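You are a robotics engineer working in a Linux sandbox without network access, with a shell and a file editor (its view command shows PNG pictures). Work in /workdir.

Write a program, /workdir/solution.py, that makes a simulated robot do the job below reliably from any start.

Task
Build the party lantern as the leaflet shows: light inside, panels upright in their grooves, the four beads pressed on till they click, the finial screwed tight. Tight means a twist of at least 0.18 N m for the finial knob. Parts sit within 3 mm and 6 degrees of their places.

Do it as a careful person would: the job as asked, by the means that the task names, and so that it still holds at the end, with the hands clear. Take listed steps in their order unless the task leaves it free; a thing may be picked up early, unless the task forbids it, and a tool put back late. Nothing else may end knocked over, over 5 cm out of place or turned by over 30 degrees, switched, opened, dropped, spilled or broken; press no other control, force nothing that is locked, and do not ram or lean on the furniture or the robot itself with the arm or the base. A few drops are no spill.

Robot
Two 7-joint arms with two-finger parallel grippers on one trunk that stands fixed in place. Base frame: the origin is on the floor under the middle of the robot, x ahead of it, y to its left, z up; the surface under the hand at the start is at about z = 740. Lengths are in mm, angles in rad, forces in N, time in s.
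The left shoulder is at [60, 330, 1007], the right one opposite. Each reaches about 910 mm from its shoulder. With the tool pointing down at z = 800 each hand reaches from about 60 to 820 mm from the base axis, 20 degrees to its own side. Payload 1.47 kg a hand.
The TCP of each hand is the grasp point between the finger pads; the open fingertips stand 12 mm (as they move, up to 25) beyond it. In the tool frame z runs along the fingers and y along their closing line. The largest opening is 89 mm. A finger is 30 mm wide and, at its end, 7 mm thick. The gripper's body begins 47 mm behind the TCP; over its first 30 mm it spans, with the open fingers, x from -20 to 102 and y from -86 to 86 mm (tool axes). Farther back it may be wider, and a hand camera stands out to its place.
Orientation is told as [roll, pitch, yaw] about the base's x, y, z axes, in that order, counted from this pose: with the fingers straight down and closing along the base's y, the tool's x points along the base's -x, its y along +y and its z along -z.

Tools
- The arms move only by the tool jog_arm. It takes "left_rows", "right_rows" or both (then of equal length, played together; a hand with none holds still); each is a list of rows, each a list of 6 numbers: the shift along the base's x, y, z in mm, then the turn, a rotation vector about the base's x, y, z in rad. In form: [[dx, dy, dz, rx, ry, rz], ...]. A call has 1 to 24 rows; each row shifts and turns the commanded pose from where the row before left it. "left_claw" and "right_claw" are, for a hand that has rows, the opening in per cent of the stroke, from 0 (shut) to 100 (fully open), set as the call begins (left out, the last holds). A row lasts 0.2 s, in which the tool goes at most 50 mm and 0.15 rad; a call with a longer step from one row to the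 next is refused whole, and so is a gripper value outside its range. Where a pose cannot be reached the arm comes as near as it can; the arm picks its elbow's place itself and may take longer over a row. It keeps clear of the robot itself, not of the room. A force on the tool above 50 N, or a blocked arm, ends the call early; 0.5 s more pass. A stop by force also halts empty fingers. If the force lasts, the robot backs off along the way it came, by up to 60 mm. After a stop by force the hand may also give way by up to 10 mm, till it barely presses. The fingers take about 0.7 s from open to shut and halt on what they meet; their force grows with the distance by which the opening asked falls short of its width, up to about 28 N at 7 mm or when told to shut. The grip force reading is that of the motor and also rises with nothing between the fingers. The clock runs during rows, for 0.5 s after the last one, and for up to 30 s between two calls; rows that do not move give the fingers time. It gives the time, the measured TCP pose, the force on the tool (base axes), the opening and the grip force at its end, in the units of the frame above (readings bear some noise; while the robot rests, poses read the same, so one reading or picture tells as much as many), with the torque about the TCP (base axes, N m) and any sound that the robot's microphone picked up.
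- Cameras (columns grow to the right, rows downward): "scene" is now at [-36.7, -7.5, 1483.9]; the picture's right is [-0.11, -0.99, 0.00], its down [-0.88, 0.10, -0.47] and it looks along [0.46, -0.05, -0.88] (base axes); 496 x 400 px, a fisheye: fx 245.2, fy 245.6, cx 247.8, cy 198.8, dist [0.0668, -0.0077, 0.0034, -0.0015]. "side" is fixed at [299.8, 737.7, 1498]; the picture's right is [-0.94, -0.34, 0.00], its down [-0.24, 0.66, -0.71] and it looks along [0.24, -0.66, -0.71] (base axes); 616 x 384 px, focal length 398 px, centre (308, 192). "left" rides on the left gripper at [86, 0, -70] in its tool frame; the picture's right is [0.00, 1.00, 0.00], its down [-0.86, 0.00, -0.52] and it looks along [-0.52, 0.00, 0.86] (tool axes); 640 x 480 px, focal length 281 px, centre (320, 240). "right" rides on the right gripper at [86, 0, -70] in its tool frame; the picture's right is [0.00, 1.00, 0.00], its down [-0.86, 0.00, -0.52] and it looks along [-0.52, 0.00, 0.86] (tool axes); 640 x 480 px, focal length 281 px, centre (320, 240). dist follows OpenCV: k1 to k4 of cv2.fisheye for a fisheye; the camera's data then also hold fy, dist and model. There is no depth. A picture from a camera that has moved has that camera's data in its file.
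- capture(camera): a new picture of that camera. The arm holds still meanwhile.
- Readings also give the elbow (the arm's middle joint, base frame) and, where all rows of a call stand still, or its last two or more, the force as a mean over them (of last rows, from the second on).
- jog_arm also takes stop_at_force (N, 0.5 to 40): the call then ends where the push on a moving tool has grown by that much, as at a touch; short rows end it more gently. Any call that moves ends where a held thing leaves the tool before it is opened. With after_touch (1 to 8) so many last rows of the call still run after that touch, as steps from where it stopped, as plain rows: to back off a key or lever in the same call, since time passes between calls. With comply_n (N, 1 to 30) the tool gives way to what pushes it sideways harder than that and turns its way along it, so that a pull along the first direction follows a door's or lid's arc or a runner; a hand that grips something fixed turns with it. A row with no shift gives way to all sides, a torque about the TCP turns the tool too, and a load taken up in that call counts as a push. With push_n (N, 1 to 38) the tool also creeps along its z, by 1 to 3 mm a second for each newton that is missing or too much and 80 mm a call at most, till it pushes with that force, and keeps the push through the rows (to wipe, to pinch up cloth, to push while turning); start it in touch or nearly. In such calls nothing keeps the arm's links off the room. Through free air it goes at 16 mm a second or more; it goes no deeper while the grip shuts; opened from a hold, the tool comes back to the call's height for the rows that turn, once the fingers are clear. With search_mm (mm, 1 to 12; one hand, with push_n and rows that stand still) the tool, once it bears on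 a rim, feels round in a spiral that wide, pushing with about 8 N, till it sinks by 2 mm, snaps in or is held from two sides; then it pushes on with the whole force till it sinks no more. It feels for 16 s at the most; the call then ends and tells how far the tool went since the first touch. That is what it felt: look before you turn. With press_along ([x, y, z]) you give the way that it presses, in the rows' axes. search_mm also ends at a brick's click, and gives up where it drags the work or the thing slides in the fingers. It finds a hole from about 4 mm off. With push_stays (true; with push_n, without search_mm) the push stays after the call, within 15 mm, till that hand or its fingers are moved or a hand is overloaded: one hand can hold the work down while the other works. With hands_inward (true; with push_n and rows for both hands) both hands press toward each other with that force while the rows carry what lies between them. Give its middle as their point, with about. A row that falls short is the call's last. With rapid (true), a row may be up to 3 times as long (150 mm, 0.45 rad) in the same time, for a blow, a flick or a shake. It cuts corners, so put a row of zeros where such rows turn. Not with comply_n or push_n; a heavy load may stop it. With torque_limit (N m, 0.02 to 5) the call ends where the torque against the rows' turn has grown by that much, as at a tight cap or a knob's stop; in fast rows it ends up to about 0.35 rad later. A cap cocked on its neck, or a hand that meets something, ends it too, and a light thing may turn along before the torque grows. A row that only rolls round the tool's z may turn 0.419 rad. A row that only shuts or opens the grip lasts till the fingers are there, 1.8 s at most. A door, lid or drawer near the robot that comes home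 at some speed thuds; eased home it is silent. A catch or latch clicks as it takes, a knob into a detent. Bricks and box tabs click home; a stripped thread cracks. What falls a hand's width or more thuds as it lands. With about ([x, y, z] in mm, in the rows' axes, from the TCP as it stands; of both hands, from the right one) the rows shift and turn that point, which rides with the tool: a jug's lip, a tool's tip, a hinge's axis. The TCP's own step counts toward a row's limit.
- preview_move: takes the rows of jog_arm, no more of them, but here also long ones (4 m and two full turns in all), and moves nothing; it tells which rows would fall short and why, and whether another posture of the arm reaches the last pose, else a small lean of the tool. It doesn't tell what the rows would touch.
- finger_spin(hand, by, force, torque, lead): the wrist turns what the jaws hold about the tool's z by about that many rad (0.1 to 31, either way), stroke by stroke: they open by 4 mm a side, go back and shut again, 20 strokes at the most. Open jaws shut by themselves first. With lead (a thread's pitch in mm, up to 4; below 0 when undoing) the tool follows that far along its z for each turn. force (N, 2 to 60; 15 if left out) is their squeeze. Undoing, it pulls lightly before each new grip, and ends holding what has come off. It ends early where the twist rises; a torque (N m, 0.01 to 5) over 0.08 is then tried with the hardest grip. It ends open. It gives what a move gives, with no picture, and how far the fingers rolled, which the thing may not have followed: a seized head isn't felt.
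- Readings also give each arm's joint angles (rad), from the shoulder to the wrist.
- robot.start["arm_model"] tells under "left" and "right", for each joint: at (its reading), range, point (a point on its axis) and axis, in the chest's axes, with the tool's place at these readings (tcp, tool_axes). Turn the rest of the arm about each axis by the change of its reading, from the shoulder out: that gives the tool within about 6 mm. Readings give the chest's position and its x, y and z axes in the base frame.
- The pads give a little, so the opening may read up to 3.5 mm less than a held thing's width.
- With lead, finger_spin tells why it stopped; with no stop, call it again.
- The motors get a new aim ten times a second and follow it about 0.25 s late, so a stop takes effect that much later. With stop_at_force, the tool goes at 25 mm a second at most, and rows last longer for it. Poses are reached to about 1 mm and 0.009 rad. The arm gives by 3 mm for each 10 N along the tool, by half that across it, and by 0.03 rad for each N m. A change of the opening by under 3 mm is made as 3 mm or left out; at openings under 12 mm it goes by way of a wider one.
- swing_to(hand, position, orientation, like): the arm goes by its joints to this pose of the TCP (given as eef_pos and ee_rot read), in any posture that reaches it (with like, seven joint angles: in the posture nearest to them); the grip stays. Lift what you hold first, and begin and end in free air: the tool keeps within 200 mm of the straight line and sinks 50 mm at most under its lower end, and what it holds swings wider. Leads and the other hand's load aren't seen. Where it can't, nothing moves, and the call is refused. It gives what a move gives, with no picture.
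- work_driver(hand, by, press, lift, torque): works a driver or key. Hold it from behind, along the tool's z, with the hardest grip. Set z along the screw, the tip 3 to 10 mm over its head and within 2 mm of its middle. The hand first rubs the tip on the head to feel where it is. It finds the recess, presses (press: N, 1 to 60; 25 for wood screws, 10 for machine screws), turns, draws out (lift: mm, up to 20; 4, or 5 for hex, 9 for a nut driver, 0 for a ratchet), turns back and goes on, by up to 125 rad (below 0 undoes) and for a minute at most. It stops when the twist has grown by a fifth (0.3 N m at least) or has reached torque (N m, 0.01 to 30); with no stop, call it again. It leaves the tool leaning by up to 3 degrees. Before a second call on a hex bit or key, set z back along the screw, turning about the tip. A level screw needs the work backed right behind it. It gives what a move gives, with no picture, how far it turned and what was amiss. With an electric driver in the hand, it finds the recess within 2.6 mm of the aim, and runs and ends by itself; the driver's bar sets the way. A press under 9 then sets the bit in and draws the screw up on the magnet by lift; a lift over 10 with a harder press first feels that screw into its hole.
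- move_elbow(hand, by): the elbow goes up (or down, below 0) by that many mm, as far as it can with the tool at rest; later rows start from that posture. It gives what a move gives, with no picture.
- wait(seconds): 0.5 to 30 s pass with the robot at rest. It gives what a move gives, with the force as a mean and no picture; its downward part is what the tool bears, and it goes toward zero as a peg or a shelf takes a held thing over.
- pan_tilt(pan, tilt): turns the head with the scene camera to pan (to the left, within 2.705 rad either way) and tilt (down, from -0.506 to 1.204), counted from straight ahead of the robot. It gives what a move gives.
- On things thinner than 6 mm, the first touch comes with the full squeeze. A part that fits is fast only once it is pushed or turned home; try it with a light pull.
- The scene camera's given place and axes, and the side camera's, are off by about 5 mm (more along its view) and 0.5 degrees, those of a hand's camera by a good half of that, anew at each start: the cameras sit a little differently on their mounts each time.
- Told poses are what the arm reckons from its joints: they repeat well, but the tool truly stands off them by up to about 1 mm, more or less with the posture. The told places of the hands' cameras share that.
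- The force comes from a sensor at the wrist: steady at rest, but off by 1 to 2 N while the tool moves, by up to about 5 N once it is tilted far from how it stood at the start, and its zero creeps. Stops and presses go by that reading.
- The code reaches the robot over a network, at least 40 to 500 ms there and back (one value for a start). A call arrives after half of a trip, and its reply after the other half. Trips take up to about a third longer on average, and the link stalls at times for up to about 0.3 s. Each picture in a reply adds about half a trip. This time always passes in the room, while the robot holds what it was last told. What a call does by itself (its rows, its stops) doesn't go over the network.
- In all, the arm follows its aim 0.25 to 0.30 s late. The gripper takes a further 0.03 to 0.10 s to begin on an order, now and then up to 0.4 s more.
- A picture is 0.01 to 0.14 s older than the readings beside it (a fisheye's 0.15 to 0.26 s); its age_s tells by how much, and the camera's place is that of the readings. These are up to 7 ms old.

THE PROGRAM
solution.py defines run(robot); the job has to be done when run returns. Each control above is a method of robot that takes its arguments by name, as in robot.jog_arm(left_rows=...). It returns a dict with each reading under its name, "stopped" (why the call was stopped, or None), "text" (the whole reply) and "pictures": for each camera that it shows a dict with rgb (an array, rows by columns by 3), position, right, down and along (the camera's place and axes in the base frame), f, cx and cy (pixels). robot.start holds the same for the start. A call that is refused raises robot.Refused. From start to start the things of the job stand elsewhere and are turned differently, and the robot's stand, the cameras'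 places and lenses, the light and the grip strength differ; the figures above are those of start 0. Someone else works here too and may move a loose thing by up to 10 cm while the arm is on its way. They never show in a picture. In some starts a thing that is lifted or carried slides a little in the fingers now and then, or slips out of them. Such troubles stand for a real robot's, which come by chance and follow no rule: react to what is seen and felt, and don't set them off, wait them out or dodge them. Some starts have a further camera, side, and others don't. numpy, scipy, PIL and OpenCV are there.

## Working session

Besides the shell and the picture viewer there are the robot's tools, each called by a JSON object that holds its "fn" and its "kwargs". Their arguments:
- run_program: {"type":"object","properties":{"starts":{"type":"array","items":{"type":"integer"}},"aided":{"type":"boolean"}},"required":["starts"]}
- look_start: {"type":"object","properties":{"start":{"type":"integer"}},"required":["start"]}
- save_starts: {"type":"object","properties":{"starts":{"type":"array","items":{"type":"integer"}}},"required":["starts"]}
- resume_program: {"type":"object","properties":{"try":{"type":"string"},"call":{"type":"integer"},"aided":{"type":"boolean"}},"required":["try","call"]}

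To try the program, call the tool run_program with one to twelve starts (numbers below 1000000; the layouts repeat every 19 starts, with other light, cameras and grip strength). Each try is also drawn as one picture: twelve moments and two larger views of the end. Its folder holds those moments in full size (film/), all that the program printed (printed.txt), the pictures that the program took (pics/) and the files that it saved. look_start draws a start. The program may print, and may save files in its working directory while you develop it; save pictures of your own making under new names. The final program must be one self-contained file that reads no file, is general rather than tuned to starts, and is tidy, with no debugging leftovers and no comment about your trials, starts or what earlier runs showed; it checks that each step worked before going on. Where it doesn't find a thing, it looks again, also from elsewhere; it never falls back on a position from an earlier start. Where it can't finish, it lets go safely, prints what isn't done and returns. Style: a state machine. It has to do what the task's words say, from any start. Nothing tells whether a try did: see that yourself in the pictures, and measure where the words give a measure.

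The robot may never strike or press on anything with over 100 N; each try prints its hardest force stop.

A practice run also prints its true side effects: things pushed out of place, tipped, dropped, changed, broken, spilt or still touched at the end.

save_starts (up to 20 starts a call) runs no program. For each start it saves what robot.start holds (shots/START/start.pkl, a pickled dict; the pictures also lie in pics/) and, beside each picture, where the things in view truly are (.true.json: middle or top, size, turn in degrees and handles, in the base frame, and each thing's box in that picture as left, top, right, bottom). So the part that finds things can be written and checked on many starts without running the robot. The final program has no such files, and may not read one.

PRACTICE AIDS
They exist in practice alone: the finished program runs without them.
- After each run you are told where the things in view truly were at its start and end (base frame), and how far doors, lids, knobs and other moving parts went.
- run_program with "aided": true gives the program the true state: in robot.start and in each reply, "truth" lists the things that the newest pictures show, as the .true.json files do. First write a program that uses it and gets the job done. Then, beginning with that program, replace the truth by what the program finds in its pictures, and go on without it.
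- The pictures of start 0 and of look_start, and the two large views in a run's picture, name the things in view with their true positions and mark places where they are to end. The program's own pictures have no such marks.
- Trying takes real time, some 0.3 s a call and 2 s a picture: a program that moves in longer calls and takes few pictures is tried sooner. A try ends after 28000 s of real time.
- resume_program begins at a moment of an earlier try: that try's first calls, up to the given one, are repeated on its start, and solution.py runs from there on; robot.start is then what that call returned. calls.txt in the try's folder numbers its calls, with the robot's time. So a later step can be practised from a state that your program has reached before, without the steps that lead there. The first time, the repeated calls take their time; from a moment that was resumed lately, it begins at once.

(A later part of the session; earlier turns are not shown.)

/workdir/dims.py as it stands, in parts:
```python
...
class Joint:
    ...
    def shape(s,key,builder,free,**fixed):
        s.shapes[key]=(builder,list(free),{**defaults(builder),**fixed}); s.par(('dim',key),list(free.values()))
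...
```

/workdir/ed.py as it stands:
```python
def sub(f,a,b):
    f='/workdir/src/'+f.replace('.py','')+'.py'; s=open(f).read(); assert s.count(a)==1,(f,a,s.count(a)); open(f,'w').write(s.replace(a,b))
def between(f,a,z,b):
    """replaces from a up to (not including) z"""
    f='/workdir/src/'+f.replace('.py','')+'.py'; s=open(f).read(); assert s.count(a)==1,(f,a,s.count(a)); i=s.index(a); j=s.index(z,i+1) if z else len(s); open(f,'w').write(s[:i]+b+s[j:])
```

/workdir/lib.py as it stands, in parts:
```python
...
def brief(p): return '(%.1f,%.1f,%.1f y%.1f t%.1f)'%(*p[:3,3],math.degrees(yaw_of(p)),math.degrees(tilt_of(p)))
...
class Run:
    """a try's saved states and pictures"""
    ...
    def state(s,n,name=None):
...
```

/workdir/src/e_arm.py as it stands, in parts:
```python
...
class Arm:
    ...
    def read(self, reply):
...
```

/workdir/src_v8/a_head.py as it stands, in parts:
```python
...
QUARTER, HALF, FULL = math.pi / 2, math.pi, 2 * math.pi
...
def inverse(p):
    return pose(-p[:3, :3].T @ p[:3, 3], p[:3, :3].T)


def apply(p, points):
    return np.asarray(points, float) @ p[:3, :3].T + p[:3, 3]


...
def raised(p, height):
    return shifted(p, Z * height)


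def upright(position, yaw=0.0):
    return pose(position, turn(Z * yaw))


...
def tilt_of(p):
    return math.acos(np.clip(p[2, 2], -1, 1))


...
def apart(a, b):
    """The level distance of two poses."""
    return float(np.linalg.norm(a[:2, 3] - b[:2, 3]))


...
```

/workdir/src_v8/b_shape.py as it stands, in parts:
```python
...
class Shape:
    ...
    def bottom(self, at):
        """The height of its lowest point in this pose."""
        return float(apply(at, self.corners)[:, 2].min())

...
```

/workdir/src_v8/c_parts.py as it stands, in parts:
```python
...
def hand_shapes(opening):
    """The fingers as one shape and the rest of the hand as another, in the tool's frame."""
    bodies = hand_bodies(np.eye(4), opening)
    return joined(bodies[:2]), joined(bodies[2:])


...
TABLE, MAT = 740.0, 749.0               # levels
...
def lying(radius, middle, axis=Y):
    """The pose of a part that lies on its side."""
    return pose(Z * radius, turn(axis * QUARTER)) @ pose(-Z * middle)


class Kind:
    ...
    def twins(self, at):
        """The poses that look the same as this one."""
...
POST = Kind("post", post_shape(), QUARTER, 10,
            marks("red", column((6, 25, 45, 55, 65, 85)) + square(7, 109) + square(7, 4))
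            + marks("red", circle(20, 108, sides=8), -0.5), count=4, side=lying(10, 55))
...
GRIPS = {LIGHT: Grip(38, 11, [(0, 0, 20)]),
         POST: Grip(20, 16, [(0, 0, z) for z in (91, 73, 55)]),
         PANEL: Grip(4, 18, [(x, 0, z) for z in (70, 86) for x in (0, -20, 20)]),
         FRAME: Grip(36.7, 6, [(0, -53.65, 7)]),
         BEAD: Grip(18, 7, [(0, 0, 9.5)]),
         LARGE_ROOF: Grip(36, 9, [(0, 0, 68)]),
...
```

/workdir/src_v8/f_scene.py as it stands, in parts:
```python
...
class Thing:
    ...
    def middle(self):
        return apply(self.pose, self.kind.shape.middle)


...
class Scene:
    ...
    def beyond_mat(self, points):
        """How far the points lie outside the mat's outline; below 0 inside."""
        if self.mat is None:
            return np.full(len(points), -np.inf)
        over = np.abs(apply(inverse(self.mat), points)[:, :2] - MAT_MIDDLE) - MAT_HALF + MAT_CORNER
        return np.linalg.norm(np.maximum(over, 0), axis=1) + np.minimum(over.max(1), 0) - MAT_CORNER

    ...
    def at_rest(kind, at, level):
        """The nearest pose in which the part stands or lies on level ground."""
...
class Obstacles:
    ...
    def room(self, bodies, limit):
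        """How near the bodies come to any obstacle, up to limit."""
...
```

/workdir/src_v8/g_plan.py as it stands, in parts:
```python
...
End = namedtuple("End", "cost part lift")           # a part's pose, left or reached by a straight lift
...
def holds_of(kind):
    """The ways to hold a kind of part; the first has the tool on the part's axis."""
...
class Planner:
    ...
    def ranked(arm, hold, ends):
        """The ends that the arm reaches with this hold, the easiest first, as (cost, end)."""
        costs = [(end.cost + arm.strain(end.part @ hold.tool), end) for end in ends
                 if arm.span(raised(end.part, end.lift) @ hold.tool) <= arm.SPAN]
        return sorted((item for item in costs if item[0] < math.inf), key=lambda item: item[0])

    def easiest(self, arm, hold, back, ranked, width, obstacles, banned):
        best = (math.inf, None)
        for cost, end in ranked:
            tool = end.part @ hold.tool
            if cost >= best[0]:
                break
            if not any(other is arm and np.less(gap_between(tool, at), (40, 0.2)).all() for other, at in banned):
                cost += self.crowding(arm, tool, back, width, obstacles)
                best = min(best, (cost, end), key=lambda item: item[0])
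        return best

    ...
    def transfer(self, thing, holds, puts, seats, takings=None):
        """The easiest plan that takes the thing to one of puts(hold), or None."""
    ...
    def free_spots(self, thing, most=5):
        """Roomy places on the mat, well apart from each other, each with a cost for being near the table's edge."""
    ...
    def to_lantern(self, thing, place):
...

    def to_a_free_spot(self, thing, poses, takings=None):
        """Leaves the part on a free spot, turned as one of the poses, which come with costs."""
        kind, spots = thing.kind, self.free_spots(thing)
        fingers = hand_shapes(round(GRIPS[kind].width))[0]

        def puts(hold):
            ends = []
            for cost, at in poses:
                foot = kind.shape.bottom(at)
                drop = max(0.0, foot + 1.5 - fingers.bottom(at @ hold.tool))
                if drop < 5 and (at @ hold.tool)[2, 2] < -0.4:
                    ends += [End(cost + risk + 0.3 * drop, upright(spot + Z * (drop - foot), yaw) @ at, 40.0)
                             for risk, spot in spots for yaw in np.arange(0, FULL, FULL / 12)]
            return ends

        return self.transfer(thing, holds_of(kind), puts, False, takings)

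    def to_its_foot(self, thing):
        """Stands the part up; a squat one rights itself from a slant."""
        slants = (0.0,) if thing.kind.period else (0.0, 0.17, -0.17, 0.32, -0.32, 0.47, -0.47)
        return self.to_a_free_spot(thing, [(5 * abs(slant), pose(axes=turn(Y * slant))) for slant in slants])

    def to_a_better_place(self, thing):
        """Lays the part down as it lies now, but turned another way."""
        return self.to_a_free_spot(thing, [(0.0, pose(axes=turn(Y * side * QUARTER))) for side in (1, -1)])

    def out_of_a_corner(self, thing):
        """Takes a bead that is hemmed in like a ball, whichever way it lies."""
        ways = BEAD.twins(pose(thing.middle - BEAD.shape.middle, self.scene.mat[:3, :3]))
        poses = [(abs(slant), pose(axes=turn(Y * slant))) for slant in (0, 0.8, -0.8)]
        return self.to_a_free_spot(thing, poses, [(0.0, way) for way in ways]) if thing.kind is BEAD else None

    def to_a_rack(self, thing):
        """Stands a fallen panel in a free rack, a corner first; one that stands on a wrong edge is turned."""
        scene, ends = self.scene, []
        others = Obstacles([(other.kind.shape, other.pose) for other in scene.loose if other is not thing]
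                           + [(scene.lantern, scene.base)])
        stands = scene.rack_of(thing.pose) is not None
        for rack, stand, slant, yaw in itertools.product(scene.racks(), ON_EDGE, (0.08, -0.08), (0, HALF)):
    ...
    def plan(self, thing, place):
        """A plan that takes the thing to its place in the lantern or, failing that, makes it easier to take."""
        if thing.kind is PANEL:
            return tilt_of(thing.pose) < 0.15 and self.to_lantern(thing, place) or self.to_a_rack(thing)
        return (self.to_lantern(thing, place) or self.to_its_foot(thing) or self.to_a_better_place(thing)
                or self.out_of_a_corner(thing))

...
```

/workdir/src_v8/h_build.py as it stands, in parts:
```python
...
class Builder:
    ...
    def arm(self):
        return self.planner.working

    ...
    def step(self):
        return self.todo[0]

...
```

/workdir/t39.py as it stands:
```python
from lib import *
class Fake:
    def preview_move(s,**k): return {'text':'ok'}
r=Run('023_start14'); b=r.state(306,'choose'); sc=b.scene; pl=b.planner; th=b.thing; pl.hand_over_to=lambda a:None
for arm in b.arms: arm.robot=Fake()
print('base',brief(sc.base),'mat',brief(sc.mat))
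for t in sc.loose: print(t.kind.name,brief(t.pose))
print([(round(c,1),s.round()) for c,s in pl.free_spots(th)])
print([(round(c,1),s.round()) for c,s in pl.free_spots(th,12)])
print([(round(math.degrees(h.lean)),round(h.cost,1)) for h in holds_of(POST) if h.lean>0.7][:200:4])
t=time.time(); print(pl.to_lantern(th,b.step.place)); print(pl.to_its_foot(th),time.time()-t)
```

View /workdir/runs/023_start14/film.png

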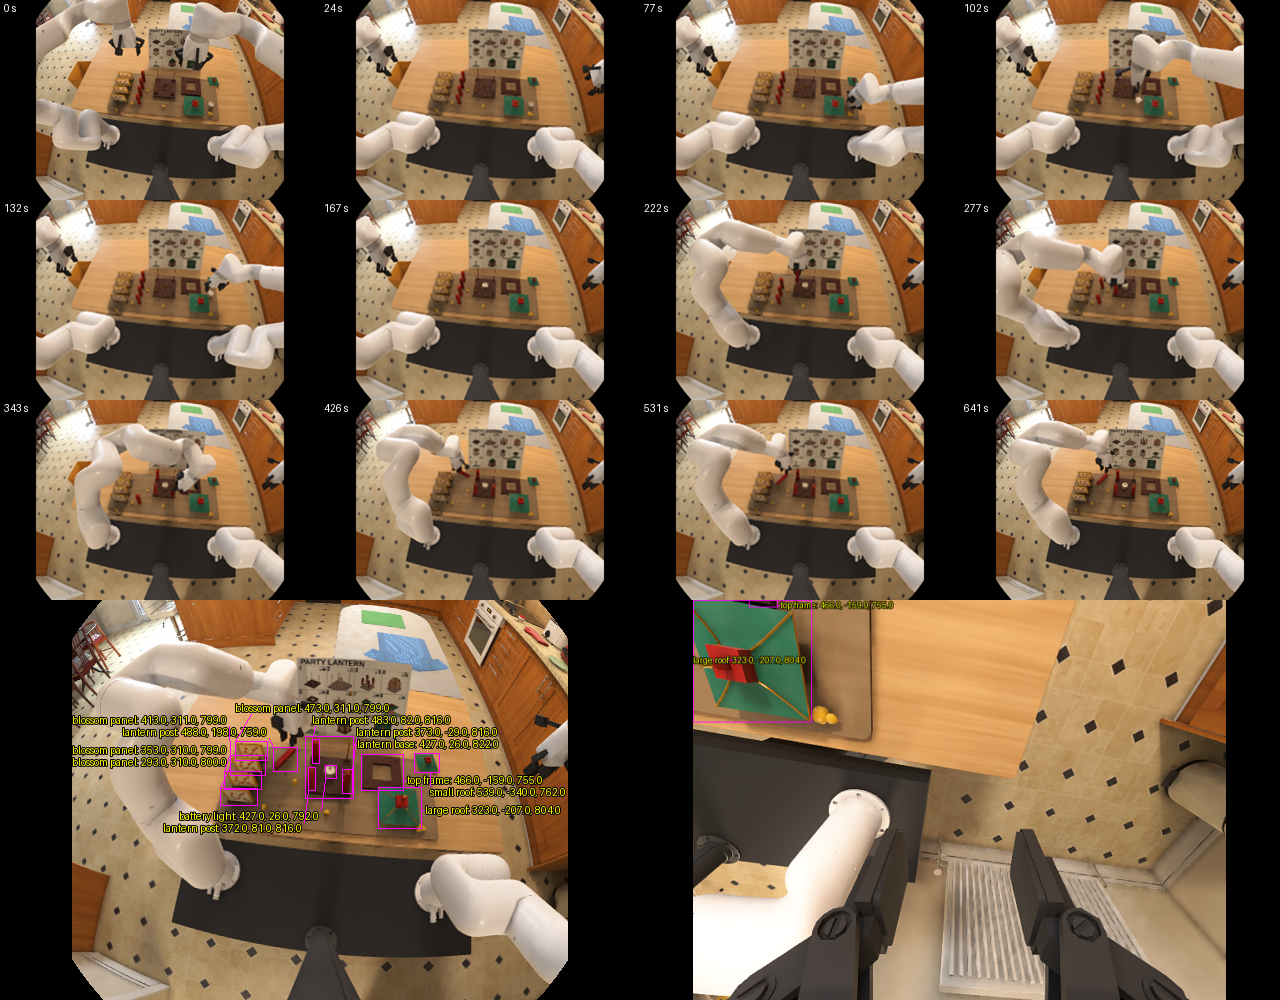

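```bash
cd /workdir && cat >> t39.py <<'E'
import collections
C=collections.defaultdict(lambda:[0,0,0,0])
old=pl.easiest
def easiest(arm,hold,back,ranked,width,obstacles,banned):
    res=old(arm,hold,back,ranked,width,obstacles,banned)
    pick=apart(ranked[0][1].part,th.pose)<120 and tilt_of(ranked[0][1].part)>1
    C[arm.side,round(math.degrees(hold.lean)),'camera up' if hold.tool[2,0]>0 else 'camera down'][2*(not pick)+(res[1] is not None)]+=1
    return res
pl.easiest=easiest
pl.to_its_foot(th)
for k in sorted(C): print(k,C[k])
E
python3 t39.py | tail -22
```

```text
bead (391.1,143.1,749.0 y-9.9 t0.0)
bead (286.2,23.5,749.0 y-0.3 t0.0)
bead (285.0,229.9,749.0 y-5.7 t0.0)
bead (226.2,328.9,749.0 y-95.7 t0.0)
post (535.0,172.2,759.0 y150.5 t90.0)
[(np.float64(0.0), array([ 414., -297.,  749.])), (np.float64(0.0), array([514., 153., 749.])), (np.float64(0.0), array([514., 228., 749.])), (np.float64(1.2), array([289., 103., 749.])), (np.float64(0.0), array([439., 228., 749.]))]
[(np.float64(0.0), array([ 414., -297.,  749.])), (np.float64(0.0), array([514., 153., 749.])), (np.float64(0.0), array([514., 228., 749.])), (np.float64(1.2), array([289., 103., 749.])), (np.float64(0.0), array([439., 228., 749.])), (np.float64(0.7), array([ 339., -297.,  749.])), (np.float64(0.0), array([439., 153., 749.])), (np.float64(1.3), array([289., -47., 749.])), (np.float64(0.3), array([364., 228., 749.])), (np.float64(0.0), array([514., 378., 749.])), (np.float64(0.6), array([339., 153., 749.]))]
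[(45, np.float64(0.0)), (45, np.float64(0.4)), (45, np.float64(4.7)), (45, np.float64(9.0)), (45, np.float64(9.4)), (45, np.float64(0.2)), (45, np.float64(4.5)), (45, np.float64(4.9)), (45, np.float64(9.2)), (60, np.float64(0.0)), (60, np.float64(0.4)), (60, np.float64(4.7)), (60, np.float64(9.0)), (60, np.float64(9.4)), (60, np.float64(0.2)), (60, np.float64(4.5)), (60, np.float64(4.9)), (60, np.float64(9.2)), (70, np.float64(0.0)), (70, np.float64(0.4)), (70, np.float64(4.7)), (70, np.float64(9.0)), (70, np.float64(9.4)), (70, np.float64(0.2)), (70, np.float64(4.5)), (70, np.float64(4.9)), (70, np.float64(9.2)), (80, np.float64(0.0)), (80, np.float64(0.4)), (80, np.float64(4.7)), (80, np.float64(9.0)), (80, np.float64(9.4)), (80, np.float64(0.2)), (80, np.float64(4.5)), (80, np.float64(4.9)), (80, np.float64(9.2)), (90, np.float64(0.0)), (90, np.float64(0.4)), (90, np.float64(4.7)), (90, np.float64(9.0)), (90, np.float64(9.4)), (90, np.float64(0.2)), (90, np.float64(4.5)), (90, np.float64(4.9)), (90, np.float64(9.2))]
None
None 0.8265109062194824
('left', 30, 'camera down') [6, 0, 0, 0]
('left', 30, 'camera up') [6, 0, 0, 0]
('left', 45, 'camera down') [9, 0, 0, 0]
('left', 45, 'camera up') [9, 0, 0, 0]
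('left', 60, 'camera down') [9, 0, 0, 0]
('left', 60, 'camera up') [9, 0, 0, 0]
('right', 30, 'camera down') [6, 0, 0, 0]
('right', 30, 'camera up') [6, 0, 0, 0]
('right', 45, 'camera down') [9, 0, 0, 0]
('right', 45, 'camera up') [9, 0, 0, 0]
('right', 60, 'camera down') [9, 0, 0, 0]
('right', 60, 'camera up') [9, 0, 0, 0]
```

```bash
cd /workdir && python3 - <<'E'
from ed import *
between('g_plan','    def to_a_free_spot(','    def to_its_foot(','''    def to_a_free_spot(self, thing, poses, takings=None, outlook=lambda part: 0.0):
        """Leaves the part on a free spot, turned as one of the poses; these and the outlook from there have costs."""
        kind, spots, ways = thing.kind, self.free_spots(thing), []
        fingers = hand_shapes(round(GRIPS[kind].width))[0]
        for cost, at in poses:
            at = raised(at, -kind.shape.bottom(at))
            parts = [(risk, upright(spot, yaw) @ at) for risk, spot in spots for yaw in np.arange(0, FULL, FULL / 12)]
            ways.append((at, [(cost + risk + outlook(part), part) for risk, part in parts]))

        def puts(hold):
            ends = []
            for at, parts in ways:
                drop = max(0.0, 1.5 - fingers.bottom(at @ hold.tool))
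                if drop < 5 and (at @ hold.tool)[2, 2] < -0.4:
                    ends += [End(cost + 0.3 * drop, raised(part, drop), 40.0) for cost, part in parts]
            return ends

        return self.transfer(thing, holds_of(kind), puts, False, takings)

''')
between('g_plan','    def to_a_better_place(','    def out_of_a_corner(','''    def to_a_better_place(self, thing):
        """Lays the part down as it lies now, but where it is easy to take; a post has to be taken from a slant."""
        kind, obstacles = thing.kind, self.obstacles(thing)
        holds = [hold for hold in holds_of(kind) if 0.7 < hold.lean < 1.1 and hold.cost < 0.05] * (kind is POST)

        def outlook(part):
            if obstacles.room([(kind.shape, part)], 8) < 8:
                return math.inf
            ends = [End(0.0, twin, 45.0) for twin in kind.twins(part) if abs(twin[2, 1]) < 0.1]
            return min((self.easiest(arm, hold, 0.0, self.ranked(arm, hold, ends), GRIPS[kind].width, obstacles)[0]
                        for hold in holds for arm in self.arms), default=0.0)

        poses = [(0.0, lying(0, kind.shape.middle[2], side * Y)) for side in (1, -1)]
        return self.to_a_free_spot(thing, poses, outlook=outlook)

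''')
sub('g_plan','def easiest(self, arm, hold, back, ranked, width, obstacles, banned):','def easiest(self, arm, hold, back, ranked, width, obstacles, banned=()):')
E
cat > t40.py <<'E'
"""lying posts: how many moves to the lantern?"""
from lib import *
import collections
class Fake:
    def preview_move(s,**k): return {'text':'ok'}
rng=np.random.default_rng(int(sys.argv[1])); C=collections.Counter()
for name in sys.argv[3:]:
    r=Run(name); ks=[k for k in r.S if k[1]=='carry']; ks=[k for k in ks[:9] if r.state(*k).thing.kind is POST]
    for i in range(int(sys.argv[2])):
        b=r.state(*ks[rng.integers(len(ks))]); sc=b.scene; pl=b.planner; th=b.thing; pl.hand_over_to=lambda a:None; sc.loose.append(th); th.failed=[]
        for arm in b.arms: arm.robot=Fake(); arm.load=[]
        ob=pl.obstacles(th)
        while True:
            c=sc.base[:3,3]+np.r_[rng.uniform(-170,190),rng.uniform(-150,260),0]; at=upright((c[0],c[1],MAT),rng.uniform(0,6.3))@POST.rests[1][0]
            if ob.room([(POST.shape,at)],3)>2 and sc.beyond_mat(at[None,:3,3]).max()<30 and (apply(inverse(sc.mat),c)[0]>-50): break
        th.pose=at; out=[]; t=time.time()
        for n in range(4):
            p=pl.plan(th,b.step.place)
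            if not p: out.append('NONE'); break
            if p.seats: out.append('seat'); break
            up=tilt_of(p.put.part)<0.5; out.append('stand' if up else 'lay'); th.pose=sc.at_rest(POST,p.put.part,MAT)
        C[' '.join(out)]+=1
        if out[-1]!='seat': print(name,len(b.todo),out,apply(inverse(sc.mat),apply(at,POST.shape.middle))[:2].round(),brief(inverse(sc.base)@at),'%.0fs'%(time.time()-t),flush=True)
print(C)
E
(timeout 550 python3 t40.py 1 10 023_start14 023_start0 019_start59 019_start61 > o1.txt 2>&1 &) ; timeout 550 python3 t40.py 2 10 019_start63 019_start66 019_start67 019_start71; sleep 20; cat o1.txt
```

```text
019_start63 13 ['NONE'] [ -26. -209.] (-120.7,4.9,10.4 y-120.7 t90.0) 2s
019_start63 15 ['NONE'] [273. -45.] (109.7,176.8,10.0 y-51.6 t90.0) 1s
019_start63 14 ['NONE'] [ 264. -144.] (94.7,66.8,10.5 y-35.9 t90.0) 1s
019_start63 14 ['NONE'] [176.  17.] (99.2,193.4,10.5 y-178.2 t90.0) 1s
019_start63 16 ['NONE'] [ 228. -156.] (88.7,-32.1,10.9 y72.7 t90.2) 1s
019_start63 14 ['NONE'] [ -10. -138.] (-80.4,28.4,10.6 y178.3 t90.0) 2s
019_start63 14 ['NONE'] [161. -70.] (88.0,109.0,10.5 y-175.1 t90.0) 2s
019_start63 16 ['NONE'] [-43.  18.] (-213.6,147.2,10.7 y41.6 t90.1) 2s
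019_start63 15 ['NONE'] [283.  70.] (98.5,227.8,9.9 y23.4 t90.1) 2s
019_start66 16 ['NONE'] [  -9. -201.] (-99.5,-7.3,10.5 y-135.8 t89.9) 3s
019_start66 16 ['NONE'] [ 67. -38.] (-116.5,132.5,10.2 y-16.5 t90.0) 3s
019_start66 15 ['NONE'] [ 15. -93.] (-91.2,112.0,10.3 y-115.3 t89.9) 3s
019_start66 15 ['NONE'] [202.  -6.] (77.1,96.0,10.4 y95.8 t90.1) 2s
019_start66 15 ['NONE'] [  -9. -243.] (-191.1,-103.6,10.8 y16.0 t90.0) 3s
019_start66 16 ['NONE'] [ -2. -85.] (-187.6,70.1,10.3 y-0.2 t90.0) 3s
019_start67 15 ['NONE'] [ 202. -279.] (39.6,-158.2,10.3 y15.2 t90.2) 1s
019_start67 14 ['NONE'] [ -31. -209.] (-163.7,-16.6,10.2 y-63.0 t90.1) 2s
019_start67 14 ['NONE'] [ 241. -218.] (118.2,-30.9,9.8 y-74.2 t90.1) 1s
019_start67 15 ['NONE'] [ 226. -137.] (102.6,-54.5,10.1 y70.3 t90.1) 1s
019_start67 16 ['NONE'] [ 219. -273.] (54.7,-141.1,10.5 y3.2 t90.2) 2s
019_start67 14 ['NONE'] [258.  78.] (133.2,162.8,9.9 y61.6 t90.0) 1s
019_start67 13 ['NONE'] [ 228. -158.] (131.8,-78.1,9.1 y101.4 t90.1) 1s
019_start67 15 ['NONE'] [ -25. -226.] (-148.1,-135.5,10.9 y74.2 t90.1) 1s
019_start67 14 ['NONE'] [-11.  50.] (-56.2,183.6,10.2 y170.8 t89.9) 1s
019_start71 15 ['NONE'] [254. -47.] (112.9,162.4,9.9 y-78.6 t89.9) 2s
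019_start71 13 ['NONE'] [ 49. -64.] (-50.6,137.8,9.9 y-124.0 t90.0) 2s
019_start71 16 ['NONE'] [200.   4.] (80.8,106.4,11.0 y101.3 t90.0) 2s
019_start71 14 ['NONE'] [241. -32.] (141.8,77.6,10.4 y124.4 t90.1) 2s
019_start71 14 ['NONE'] [124.  45.] (24.2,246.8,10.1 y-123.3 t89.9) 2s
019_start71 14 ['NONE'] [ 73. -61.] (-112.1,101.0,10.5 y-7.1 t90.0) 2s
019_start71 13 ['NONE'] [  -4. -211.] (-167.3,-99.0,10.1 y53.7 t90.0) 2s
Counter({'NONE': 31, 'seat': 5, 'stand seat': 4})
023_start14 15 ['NONE'] [232. -88.] (128.0,22.1,10.1 y118.9 t90.1) 3s
023_start14 15 ['NONE'] [221. -87.] (100.5,17.3,10.4 y99.7 t90.0) 3s
023_start14 14 ['NONE'] [268. -66.] (140.6,38.4,10.2 y93.9 t90.1) 3s
023_start14 16 ['NONE'] [208.  14.] (57.3,120.9,10.1 y68.7 t90.0) 2s
023_start14 15 ['NONE'] [  26. -271.] (-135.8,-73.1,10.5 y-51.6 t90.0) 3s
023_start14 14 ['NONE'] [222.  34.] (100.3,138.8,10.1 y101.8 t90.1) 2s
023_start14 15 ['NONE'] [193.  22.] (7.2,191.6,9.8 y-12.5 t90.0) 2s
023_start14 14 ['NONE'] [ 76. -22.] (-79.8,83.8,10.2 y64.5 t90.1) 3s
023_start14 14 ['NONE'] [119.  49.] (21.7,246.6,9.9 y-131.7 t89.9) 2s
023_start0 16 ['NONE'] [ -16. -195.] (-148.5,15.0,10.2 y-86.3 t89.8) 2s
023_start0 13 ['NONE'] [115. -33.] (38.2,106.8,10.4 y162.6 t90.0) 2s
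023_start0 16 ['NONE'] [245.  13.] (111.8,226.0,9.4 y-87.7 t89.8) 1s
023_start0 14 ['NONE'] [  31. -248.] (-41.6,-91.6,11.0 y-179.2 t90.1) 2s
023_start0 13 ['NONE'] [268. -64.] (121.1,145.6,10.4 y-71.0 t90.0) 1s
023_start0 14 ['NONE'] [ -33. -223.] (-134.1,-19.6,10.8 y-118.3 t89.9) 2s
023_start0 14 ['NONE'] [ 16. -92.] (-147.7,21.0,10.7 y49.9 t90.1) 2s
023_start0 14 ['NONE'] [249. -35.] (91.0,167.4,10.7 y-57.0 t89.9) 1s
023_start0 14 ['NONE'] [ -24. -262.] (-204.8,-93.1,10.9 y-14.4 t89.9) 2s
019_start59 13 ['NONE'] [251. -31.] (178.6,176.2,10.2 y-109.9 t89.9) 2s
019_start59 16 ['NONE'] [248. -94.] (177.0,10.9,10.3 y110.2 t90.0) 2s
019_start59 16 ['NONE'] [213.  96.] (103.2,200.4,10.4 y71.8 t90.1) 2s
019_start59 14 ['NONE'] [ -43. -108.] (-100.6,86.3,11.0 y-128.2 t89.9) 2s
019_start59 16 ['NONE'] [-19. -52.] (-162.8,87.1,11.0 y14.4 t90.1) 2s
019_start59 14 ['NONE'] [183.  52.] (35.8,189.7,10.8 y18.9 t90.1) 2s
019_start61 15 ['NONE'] [ 249. -214.] (46.5,-146.9,10.8 y31.7 t90.1) 2s
019_start61 14 ['NONE'] [ 270. -240.] (123.2,-101.1,10.7 y-115.0 t89.9) 2s
019_start61 15 ['NONE'] [218. -13.] (192.4,117.9,10.3 y-127.4 t89.9) 2s
019_start61 15 ['NONE'] [ 231. -193.] (139.4,-74.3,10.6 y-162.2 t89.9) 2s
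019_start61 15 ['NONE'] [264.  67.] (211.3,172.1,10.2 y-62.2 t90.0) 1s
019_start61 13 ['NONE'] [ 263. -133.] (121.9,-103.3,11.3 y67.3 t90.0) 2s
019_start61 15 ['NONE'] [ 255. -249.] (94.2,-98.1,10.7 y-102.7 t89.9) 2s
019_start61 16 ['NONE'] [284.  90.] (218.3,164.3,10.8 y-29.9 t90.1) 2s
019_start61 13 ['NONE'] [201. -27.] (171.6,113.1,11.2 y-128.7 t90.0) 2s
019_start61 16 ['NONE'] [  21. -264.] (-157.9,-8.7,11.0 y-60.3 t90.1) 2s
Counter({'NONE': 34, 'stand seat': 4, 'seat': 2})
```

```bash
cd /workdir && cat > t39.py <<'E'
from lib import *
import collections
class Fake:
    def preview_move(s,**k): return {'text':'ok'}
r=Run('023_start14'); b=r.state(306,'choose'); sc=b.scene; pl=b.planner; th=b.thing; pl.hand_over_to=lambda a:None
for arm in b.arms: arm.robot=Fake()
ob=pl.obstacles(th)
holds=[h for h in holds_of(POST) if 0.7<h.lean<1.1]
for h in holds:
    at=upright((400,-600,MAT+0))@POST.rests[1][0]; sc.mat=None
    best=[]
    for tw in POST.twins(at):
        tool=tw@h.tool
        if abs(tw[2,1])<0.1 and tool[2,2]<-0.4:
            f,rest=hand_shapes(34); best.append((round(f.bottom(tool)-MAT,1),round(hand_shapes(20)[0].bottom(tool)-MAT,1),round(rest.bottom(tool)-MAT,1)))
    print(round(math.degrees(h.lean)),round(h.cost,2),h.tool[:3,3].round(1),best[:1])
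E
python3 t39.py | awk 'NR%2==1' | head -60
```

```text
45 0.0 [ 6.3  0.  97.3] [(-10.7, -11.1, -5.6)]
45 0.2 [  3.5   0.  100.2] [(-13.5, -13.9, -8.4)]
45 0.4 [  0.7   0.  103. ] [(-16.4, -16.8, -11.2)]
45 4.5 [ 6.3  0.  79.3] [(-10.7, -11.1, -5.6)]
45 4.7 [ 3.5  0.  82.2] [(-13.5, -13.9, -8.4)]
45 4.9 [ 0.7  0.  85. ] [(-16.4, -16.8, -11.2)]
45 9.0 [ 6.3  0.  61.3] [(-10.7, -11.1, -5.6)]
45 9.2 [ 3.5  0.  64.2] [(-13.5, -13.9, -8.4)]
45 9.4 [ 0.7  0.  67. ] [(-16.4, -16.8, -11.2)]
45 0.0 [-6.3  0.  97.3] [(-10.7, -11.1, 18.9)]
45 0.2 [ -3.5   0.  100.2] [(-13.5, -13.9, 16.1)]
45 0.4 [ -0.7   0.  103. ] [(-16.4, -16.8, 13.2)]
45 4.5 [-6.3  0.  79.3] [(-10.7, -11.1, 18.9)]
45 4.7 [-3.5  0.  82.2] [(-13.5, -13.9, 16.1)]
45 4.9 [-0.7  0.  85. ] [(-16.4, -16.8, 13.2)]
45 9.0 [-6.3  0.  61.3] [(-10.7, -11.1, 18.9)]
45 9.2 [-3.5  0.  64.2] [(-13.5, -13.9, 16.1)]
45 9.4 [-0.7  0.  67. ] [(-16.4, -16.8, 13.2)]
60 0.0 [ 7.8  0.  95.5] [(-10.2, -10.7, 26.0)]
60 0.2 [ 5.8  0.  98.9] [(-12.2, -12.7, 24.0)]
60 0.4 [  3.8   0.  102.4] [(-14.2, -14.7, 22.0)]
60 4.5 [ 7.8  0.  77.5] [(-10.2, -10.7, 26.0)]
60 4.7 [ 5.8  0.  80.9] [(-12.2, -12.7, 24.0)]
60 4.9 [ 3.8  0.  84.4] [(-14.2, -14.7, 22.0)]
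60 9.0 [ 7.8  0.  59.5] [(-10.2, -10.7, 26.0)]
60 9.2 [ 5.8  0.  62.9] [(-12.2, -12.7, 24.0)]
60 9.4 [ 3.8  0.  66.4] [(-14.2, -14.7, 22.0)]
60 0.0 [-7.8  0.  95.5] [(-10.2, -10.7, 26.7)]
60 0.2 [-5.8  0.  98.9] [(-12.2, -12.7, 24.7)]
60 0.4 [ -3.8   0.  102.4] [(-14.2, -14.7, 22.7)]
60 4.5 [-7.8  0.  77.5] [(-10.2, -10.7, 26.7)]
60 4.7 [-5.8  0.  80.9] [(-12.2, -12.7, 24.7)]
60 4.9 [-3.8  0.  84.4] [(-14.2, -14.7, 22.7)]
60 9.0 [-7.8  0.  59.5] [(-10.2, -10.7, 26.7)]
60 9.2 [-5.8  0.  62.9] [(-12.2, -12.7, 24.7)]
60 9.4 [-3.8  0.  66.4] [(-14.2, -14.7, 22.7)]
```

```bash
cd /workdir && python3 t39.py | awk 'NR%2==0' | awk '$2<6' | head -40
```

```text
45 1.1 [ 14.1   0.  105.1] [(-2.9, -3.3, 2.2)]
45 1.3 [ 11.3   0.  107.9] [(-5.8, -6.2, -0.6)]
45 1.5 [  8.5   0.  110.8] [(-8.6, -9.0, -3.5)]
45 5.6 [14.1  0.  87.1] [(-2.9, -3.3, 2.2)]
45 5.8 [11.3  0.  89.9] [(-5.8, -6.2, -0.6)]
45 1.1 [-14.1   0.  105.1] [(-2.9, -3.3, 26.7)]
45 1.3 [-11.3   0.  107.9] [(-5.8, -6.2, 23.8)]
45 1.5 [ -8.5   0.  110.8] [(-8.6, -9.0, 21.0)]
45 5.6 [-14.1   0.   87.1] [(-2.9, -3.3, 26.7)]
45 5.8 [-11.3   0.   89.9] [(-5.8, -6.2, 23.8)]
60 1.1 [ 17.3   0.  101. ] [(-0.7, -1.2, 35.6)]
60 1.3 [ 15.3   0.  104.4] [(-2.7, -3.2, 33.6)]
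60 1.5 [ 13.3   0.  107.9] [(-4.7, -5.2, 31.6)]
60 5.6 [17.3  0.  83. ] [(-0.7, -1.2, 35.6)]
60 5.8 [15.3  0.  86.4] [(-2.7, -3.2, 33.6)]
60 1.1 [-17.3   0.  101. ] [(-0.7, -1.2, 36.3)]
60 1.3 [-15.3   0.  104.4] [(-2.7, -3.2, 34.3)]
60 1.5 [-13.3   0.  107.9] [(-4.7, -5.2, 32.3)]
60 5.6 [-17.3   0.   83. ] [(-0.7, -1.2, 36.3)]
60 5.8 [-15.3   0.   86.4] [(-2.7, -3.2, 34.3)]
```

```bash
cd /workdir && ls -d src_v*; for v in src_v6 src_v7; do echo == $v; sed -n '/^def holds_of/,/return holds/p' $v/g_plan.py; grep -n "POST: Grip" $v/c_parts.py; done; grep -l "plan post .* lean \(45\|60\|70\)" runs/*/log.txt | head -20; grep -h "plan post .* lean \(45\|60\|70\)" runs/0[12]*/log.txt | tail -20
```

```text
src_v2
src_v3
src_v4
src_v5
src_v6
src_v7
src_v8
== src_v6
def holds_of(kind):
    """The ways to hold a kind of part; the first has the tool on the part's axis."""
    grip, holds = GRIPS[kind], []
    fingers, rest = hand_shapes(round(grip.width + 3))
    for lean in np.radians([0, 10, 20, 30] + [45, 60, 70, 80, 90] * (len(kind.rests) > 1)):
        pads = [(edge, bite) for edge in (0, 4, 8) for bite in (grip.bite, 5)]
        if not lean:
            pads = [(edge, grip.bite) for edge in ((0,) if kind.period else (0, -8, 8))]
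        for side in (1, -1) if lean else (1,):
            axes = turn(Y * side * lean) @ DOWN
            for touch in np.array(grip.touches, float):
                for edge, bite in pads:
                    tool = pose(touch + axes @ (side * edge, 0, bite - tip_reach(grip.width)), axes)
                    cost = 0.05 * abs(edge) + 0.1 * (grip.bite - bite) + np.abs(touch - grip.touches[0]) @ (0.02, 0, 0.25)
                    if (clearance(fingers, tool, kind.shape, np.eye(4), 2) > 0.7
                            and clearance(rest, tool, kind.shape, np.eye(4), 5) > 3):
                        holds.append(Hold(cost, lean, tool))
    return holds
276:         POST: Grip(20, 16, [(0, 0, z) for z in (91, 73, 55)]),
== src_v7
def holds_of(kind):
    """The ways to hold a kind of part; the first has the tool on the part's axis."""
    grip, holds = GRIPS[kind], []
    fingers, rest = hand_shapes(round(grip.width + 3))
    bites = [grip.bite, 5] + [2.5] * (kind in KNOBS)
    for lean in np.radians([0, 10, 20, 30] + [45, 60, 70, 80, 90] * (len(kind.rests) > 1) + [100, 112] * (kind in KNOBS)):
        pads = [(edge, bite) for edge in (0, 4, 8, -7)[:4 if lean < 0.2 else 3] for bite in bites]
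        if not lean:
            pads = [(edge, grip.bite) for edge in ((0,) if kind.period else (0, -8, 8))]
        for side in (1, -1) if lean else (1,):
            axes = turn(Y * side * lean) @ DOWN
            for touch in np.array(grip.touches, float):
                for edge, bite in pads:
                    across = edge * side * (-1 if lean > 1.6 else 1)
                    tool = pose(touch + axes @ (across, 0, bite - tip_reach(grip.width)), axes)
                    cost = (0.05 * abs(edge) + 0.1 * (grip.bite - bite) + 4 * (bite < 5)
                            + np.abs(touch - grip.touches[0]) @ (0.02, 0, 0.25))
                    if (clearance(fingers, tool, kind.shape, np.eye(4), 2) > 0.7
                            and clearance(rest, tool, kind.shape, np.eye(4), 5) > 3):
                        holds.append(Hold(cost, lean, tool))
    return holds
286:         POST: Grip(20, 16, [(0, 0, z) for z in (91, 73, 55)]),
runs/023_start16/log.txt
     plan post left 20.76 lean 60.00 10.10 (611.4,208.6,784.0 y91.2 t42.4) (525.4,277.1,814.0 y30.0 t60.0) ok
```

```bash
cd /workdir && python3 - <<'E'
from ed import *
sub('g_plan','''        pads = [(edge, bite) for edge in (0, 4, 8, -7)[:4 if lean < 0.2 else 3] for bite in bites]
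''','''        edges = (0, 4, -7) if kind is POST else (0, 4, 8, -7) if lean < 0.2 else (0, 4, 8)
        pads = list(itertools.product(edges, bites))
''')
sub('g_plan','''if 0.7 < hold.lean < 1.1 and hold.cost < 0.05] * (kind is POST)''','''if kind is POST and 0.7 < hold.lean < 1.1 and 1.4 < hold.cost < 1.5]''')
E
python3 t39.py | awk '$2<1.5 && $2>1.4'; (timeout 550 python3 t40.py 1 10 023_start14 023_start0 019_start59 019_start61 > o1.txt 2>&1 &) ; timeout 550 python3 t40.py 2 10 019_start63 019_start66 019_start67 019_start71; sleep 20; cat o1.txt
```

```text
45 1.45 [ 19.1   0.  100.2] [(2.0, 1.6, 7.1)]
45 1.45 [-19.1   0.  100.2] [(2.0, 1.6, 31.6)]
60 1.45 [20.8  0.  94.9] [(2.8, 2.3, 39.1)]
60 1.45 [-20.8   0.   94.9] [(2.8, 2.3, 39.8)]
019_start66 16 ['NONE'] [ 67. -38.] (-116.5,132.5,10.2 y-16.5 t90.0) 6s
019_start67 15 ['NONE'] [ 226. -137.] (102.6,-54.5,10.1 y70.3 t90.1) 2s
Counter({'seat': 20, 'stand seat': 12, 'lay seat': 5, 'NONE': 2, 'lay stand seat': 1})
023_start14 14 ['NONE'] [ 76. -22.] (-79.8,83.8,10.2 y64.5 t90.1) 6s
023_start0 14 ['NONE'] [  31. -248.] (-41.6,-91.6,11.0 y-179.2 t90.1) 6s
023_start0 14 ['NONE'] [ -24. -262.] (-204.8,-93.1,10.9 y-14.4 t89.9) 6s
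019_start59 16 ['NONE'] [213.  96.] (103.2,200.4,10.4 y71.8 t90.1) 5s
Counter({'seat': 21, 'stand seat': 11, 'lay seat': 4, 'NONE': 4})
```

```bash
cd /workdir && python3 - <<'E'
from ed import *
sub('g_plan','''0.7 < hold.lean < 1.1 and 1.4 < hold.cost < 1.5]''','''0.7 < hold.lean < 1.1 and hold.cost < 2]''')
E
cat > t39.py <<'E'
from lib import *
import collections
class Fake:
    def preview_move(s,**k): return {'text':'ok'}
r=Run('023_start14'); b=r.state(306,'choose'); sc=b.scene; pl=b.planner; th=b.thing; pl.hand_over_to=lambda a:None
for arm in b.arms: arm.robot=Fake()
for f in (lambda:pl.to_lantern(th,b.step.place),lambda:pl.to_its_foot(th),lambda:pl.to_a_better_place(th)):
    t=time.time(); p=f(); print(p and (p.arm.side,p.hold.lean,p.hold.cost,brief(p.put.part)),'%.1fs'%(time.time()-t))
E
python3 t39.py; cat t20.py | head -30; python3 t20.py 2>&1 | cut -c1-200 | tail -32
```

```text
None 0.4s
('left', np.float64(1.0471975511965976), np.float64(1.4500000000000002), '(513.8,153.0,749.0 y-120.0 t0.0)') 1.3s
('left', np.float64(1.5707963267948966), np.float64(1.1), '(458.8,228.0,759.0 y180.0 t90.0)') 7.5s
import glob,re
for f in sorted(glob.glob('runs/0*/log.txt')):
    L=open(f).read().split('\n'); st=None; t0=None
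    for i,l in enumerate(L):
        if l.startswith('=='): st=l.split(); 
        if 'left_claw=0.00' in l or 'right_claw=0.00' in l:
            m=re.search(r'-> t([\d.]+)',l)
            if m: t0=float(m[1])
        if 'left the tool' in l and 'jog_arm' in l:
            m=re.search(r'-> t([\d.]+) (\[.*?\])',l)
            print(f.split('/')[1],st[1],' '.join(st[10:-3]),'after %.1f s'%(float(m[1])-t0),m[2],re.search(r'row \d+',l)[0],re.search(r'x\d+',l)[0])
011_start10 carry panel after 7.3 s [572.4 205.3 1014.9] row 13 x24
011_start11 grasp post after 3.0 s [539.2 152.7 903.1] row 1 x1
011_start13 carry top frame after 4.6 s [640.5 -169.8 949.1] row 4 x16
011_start13 grasp top frame after 2.1 s [640.6 -172.7 802.5] row 2 x2
011_start16 grasp top frame after 2.9 s [676.1 -75.6 820.5] row 1 x1
011_start8 grasp small roof after 2.3 s [622.8 -334.6 807.5] row 2 x2
014_start28 grasp small roof after 1.6 s [597.2 -337.5 815.7] row 2 x2
014_start30 carry bead after 9.8 s [318.7 28.1 834.0] row 5 x5
014_start31 carry large roof after 5.9 s [448.2 -83.0 1012.6] row 7 x13
014_start32 carry bead after 5.8 s [466.5 83.4 955.8] row 10 x10
017_start26 relocate top frame after 11.8 s [402.5 149.1 1089.0] row 9 x19
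017_start35 carry top frame after 4.6 s [656.3 -93.5 945.5] row 6 x24
017_start48 carry bead after 9.1 s [682.8 -150.7 972.7] row 24 x24
018_start14 carry panel after 3.4 s [350.3 311.6 925.8] row 1 x24
018_start9 seat panel after 36.0 s [438.4 -0.7 933.6] row 1 x5
019_start57 carry bead after 5.9 s [585.7 218.9 945.3] row 10 x11
019_start61 carry finial after 7.7 s [527.6 -284.0 1052.6] row 18 x24
019_start73 carry panel after 6.9 s [580.5 163.8 1012.5] row 16 x18
022_start1 carry panel after 85.2 s [274.5 303.4 1119.5] row 8 x24
022_start13 carry bead after 6.4 s [416.7 44.9 956.8] row 11 x15
022_start6 carry post after 6.4 s [512.2 94.0 1037.1] row 8 x11
023_start14 carry post after 8.2 s [557.6 230.3 820.3] row 1 x1
023_start17 carry small roof after 5.9 s [517.9 -108.3 1048.6] row 11 x17
023_start17 carry small roof after 5.8 s [498.6 -44.4 1047.6] row 10 x14
023_start8 grasp top frame after 1.9 s [510.6 -197.5 802.8] row 2 x2
023_start9 carry bead after 6.2 s [545.0 -93.8 955.9] row 11 x11
023_start9 carry large roof after 0.0 s [439.2 -101.6 1011.9] row 1 x1
```

```bash
cd /workdir && python3 - <<'E'
import glob,re
for f in sorted(glob.glob('runs/0[12]*/log.txt')):
    L=open(f).read().split('\n'); st=['']*14
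    for i,l in enumerate(L):
        if l.startswith('=='): st=l.split()
        if ('left the tool' in l and 'jog_arm' in l and 'panel' in st) or 'FORCED DROP panel' in l:
            out=[]
            for m in L[i+1:]:
                if m.startswith('== tick_off'): out.append('DONE'); break
                if m.startswith('== give_up'): out.append('GAVE UP'); break
                if 'FORCED DROP' in m: out.append('next drop'); break
                if re.match(r'\s+(inspected|found) panel',m) and len(out)<2: out.append(' '.join(m.split()[2:5]))
            print(f.split('/')[1],'real' if 'left the' in l else 'forced',out)
E
```

```text
011_start10 real []
018_start0 forced ['DONE']
018_start14 real ['(292.4,309.4,747.4 y90.7 t2.9)', '(288.4,310.7,749.0 y90.3 t0.0)', 'GAVE UP']
018_start9 real ['GAVE UP']
019_start73 real ['DONE']
022_start1 forced ['(506.4,189.1,767.5 y102.2 t92.1)', 'DONE']
022_start1 forced ['(441.1,151.7,749.8 y143.9 t61.1)', '(480.0,302.4,749.3 y92.0 t6.4)', 'GAVE UP']
022_start1 real ['(281.3,325.6,744.4 y-115.3 t89.0)', '(281.2,325.8,745.2 y-114.4 t88.9)', 'GAVE UP']
022_start2 forced ['(479.7,335.7,749.0 y90.3 t0.0)', 'DONE']
022_start2 forced ['(410.9,255.6,757.1 y154.3 t76.2)', '(537.8,336.2,748.3 y89.9 t3.8)', 'DONE']
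022_start2 forced ['(379.9,262.3,759.5 y-154.2 t75.5)', '(411.8,263.9,759.0 y161.8 t77.6)', 'DONE']
022_start2 forced ['(348.3,326.9,767.1 y90.8 t105.4)', '(348.7,327.3,768.9 y90.2 t105.6)', 'GAVE UP']
022_start3 forced ['(494.4,299.8,768.7 y-91.2 t106.9)', 'DONE']
022_start3 forced ['DONE']
022_start4 forced ['(572.8,182.7,752.8 y48.5 t71.6)', '(487.8,287.2,749.0 y90.0 t0.0)', 'DONE']
022_start4 forced ['DONE']
022_start4 forced ['(548.5,-307.8,755.4 y-1.8 t82.5)', '(548.7,-309.6,755.4 y-1.9 t82.3)', 'DONE']
022_start4 forced ['(528.7,22.6,813.5 y75.6 t90.0)', '(551.7,343.5,796.4 y-89.7 t90.1)', 'DONE']
022_start5 forced ['(510.7,131.7,753.9 y42.5 t76.1)', '(423.7,238.4,749.0 y89.8 t0.0)', 'DONE']
022_start5 forced ['(401.4,153.5,764.0 y-48.1 t83.6)', 'DONE']
022_start5 forced ['(497.7,124.6,744.3 y4.0 t74.7)', '(497.3,116.4,750.1 y7.0 t74.6)', 'DONE']
022_start5 forced ['(482.7,237.7,749.0 y90.6 t0.0)', 'DONE']
022_start6 forced ['(594.8,205.4,749.9 y-176.3 t77.5)', 'DONE']
022_start6 forced ['(481.2,319.7,771.8 y-85.2 t90.5)', 'DONE']
022_start6 forced ['(352.1,140.7,747.7 y-90.9 t75.1)', '(595.7,339.7,768.4 y88.9 t90.0)', 'DONE']
022_start6 forced ['(409.4,327.6,749.0 y90.2 t0.0)', 'DONE']
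023_start1 forced ['(449.1,96.0,764.2 y75.9 t90.8)', 'DONE']
023_start1 forced ['(463.9,151.0,771.3 y139.6 t89.4)', '(414.2,357.7,797.2 y-88.4 t89.9)', 'DONE']
023_start1 forced ['(346.2,183.6,749.8 y88.8 t7.3)', '(361.7,188.3,748.9 y88.1 t1.4)', 'DONE']
023_start1 forced ['(331.9,260.3,771.0 y-103.0 t96.3)', '(331.8,259.9,771.4 y-102.8 t96.0)', 'DONE']
023_start2 forced ['(536.3,335.8,766.4 y90.6 t0.1)', '(535.9,335.9,766.6 y90.7 t0.2)', 'DONE']
023_start2 forced ['(477.6,271.4,755.6 y119.9 t77.6)', '(413.8,336.9,749.0 y90.3 t0.0)', 'DONE']
```

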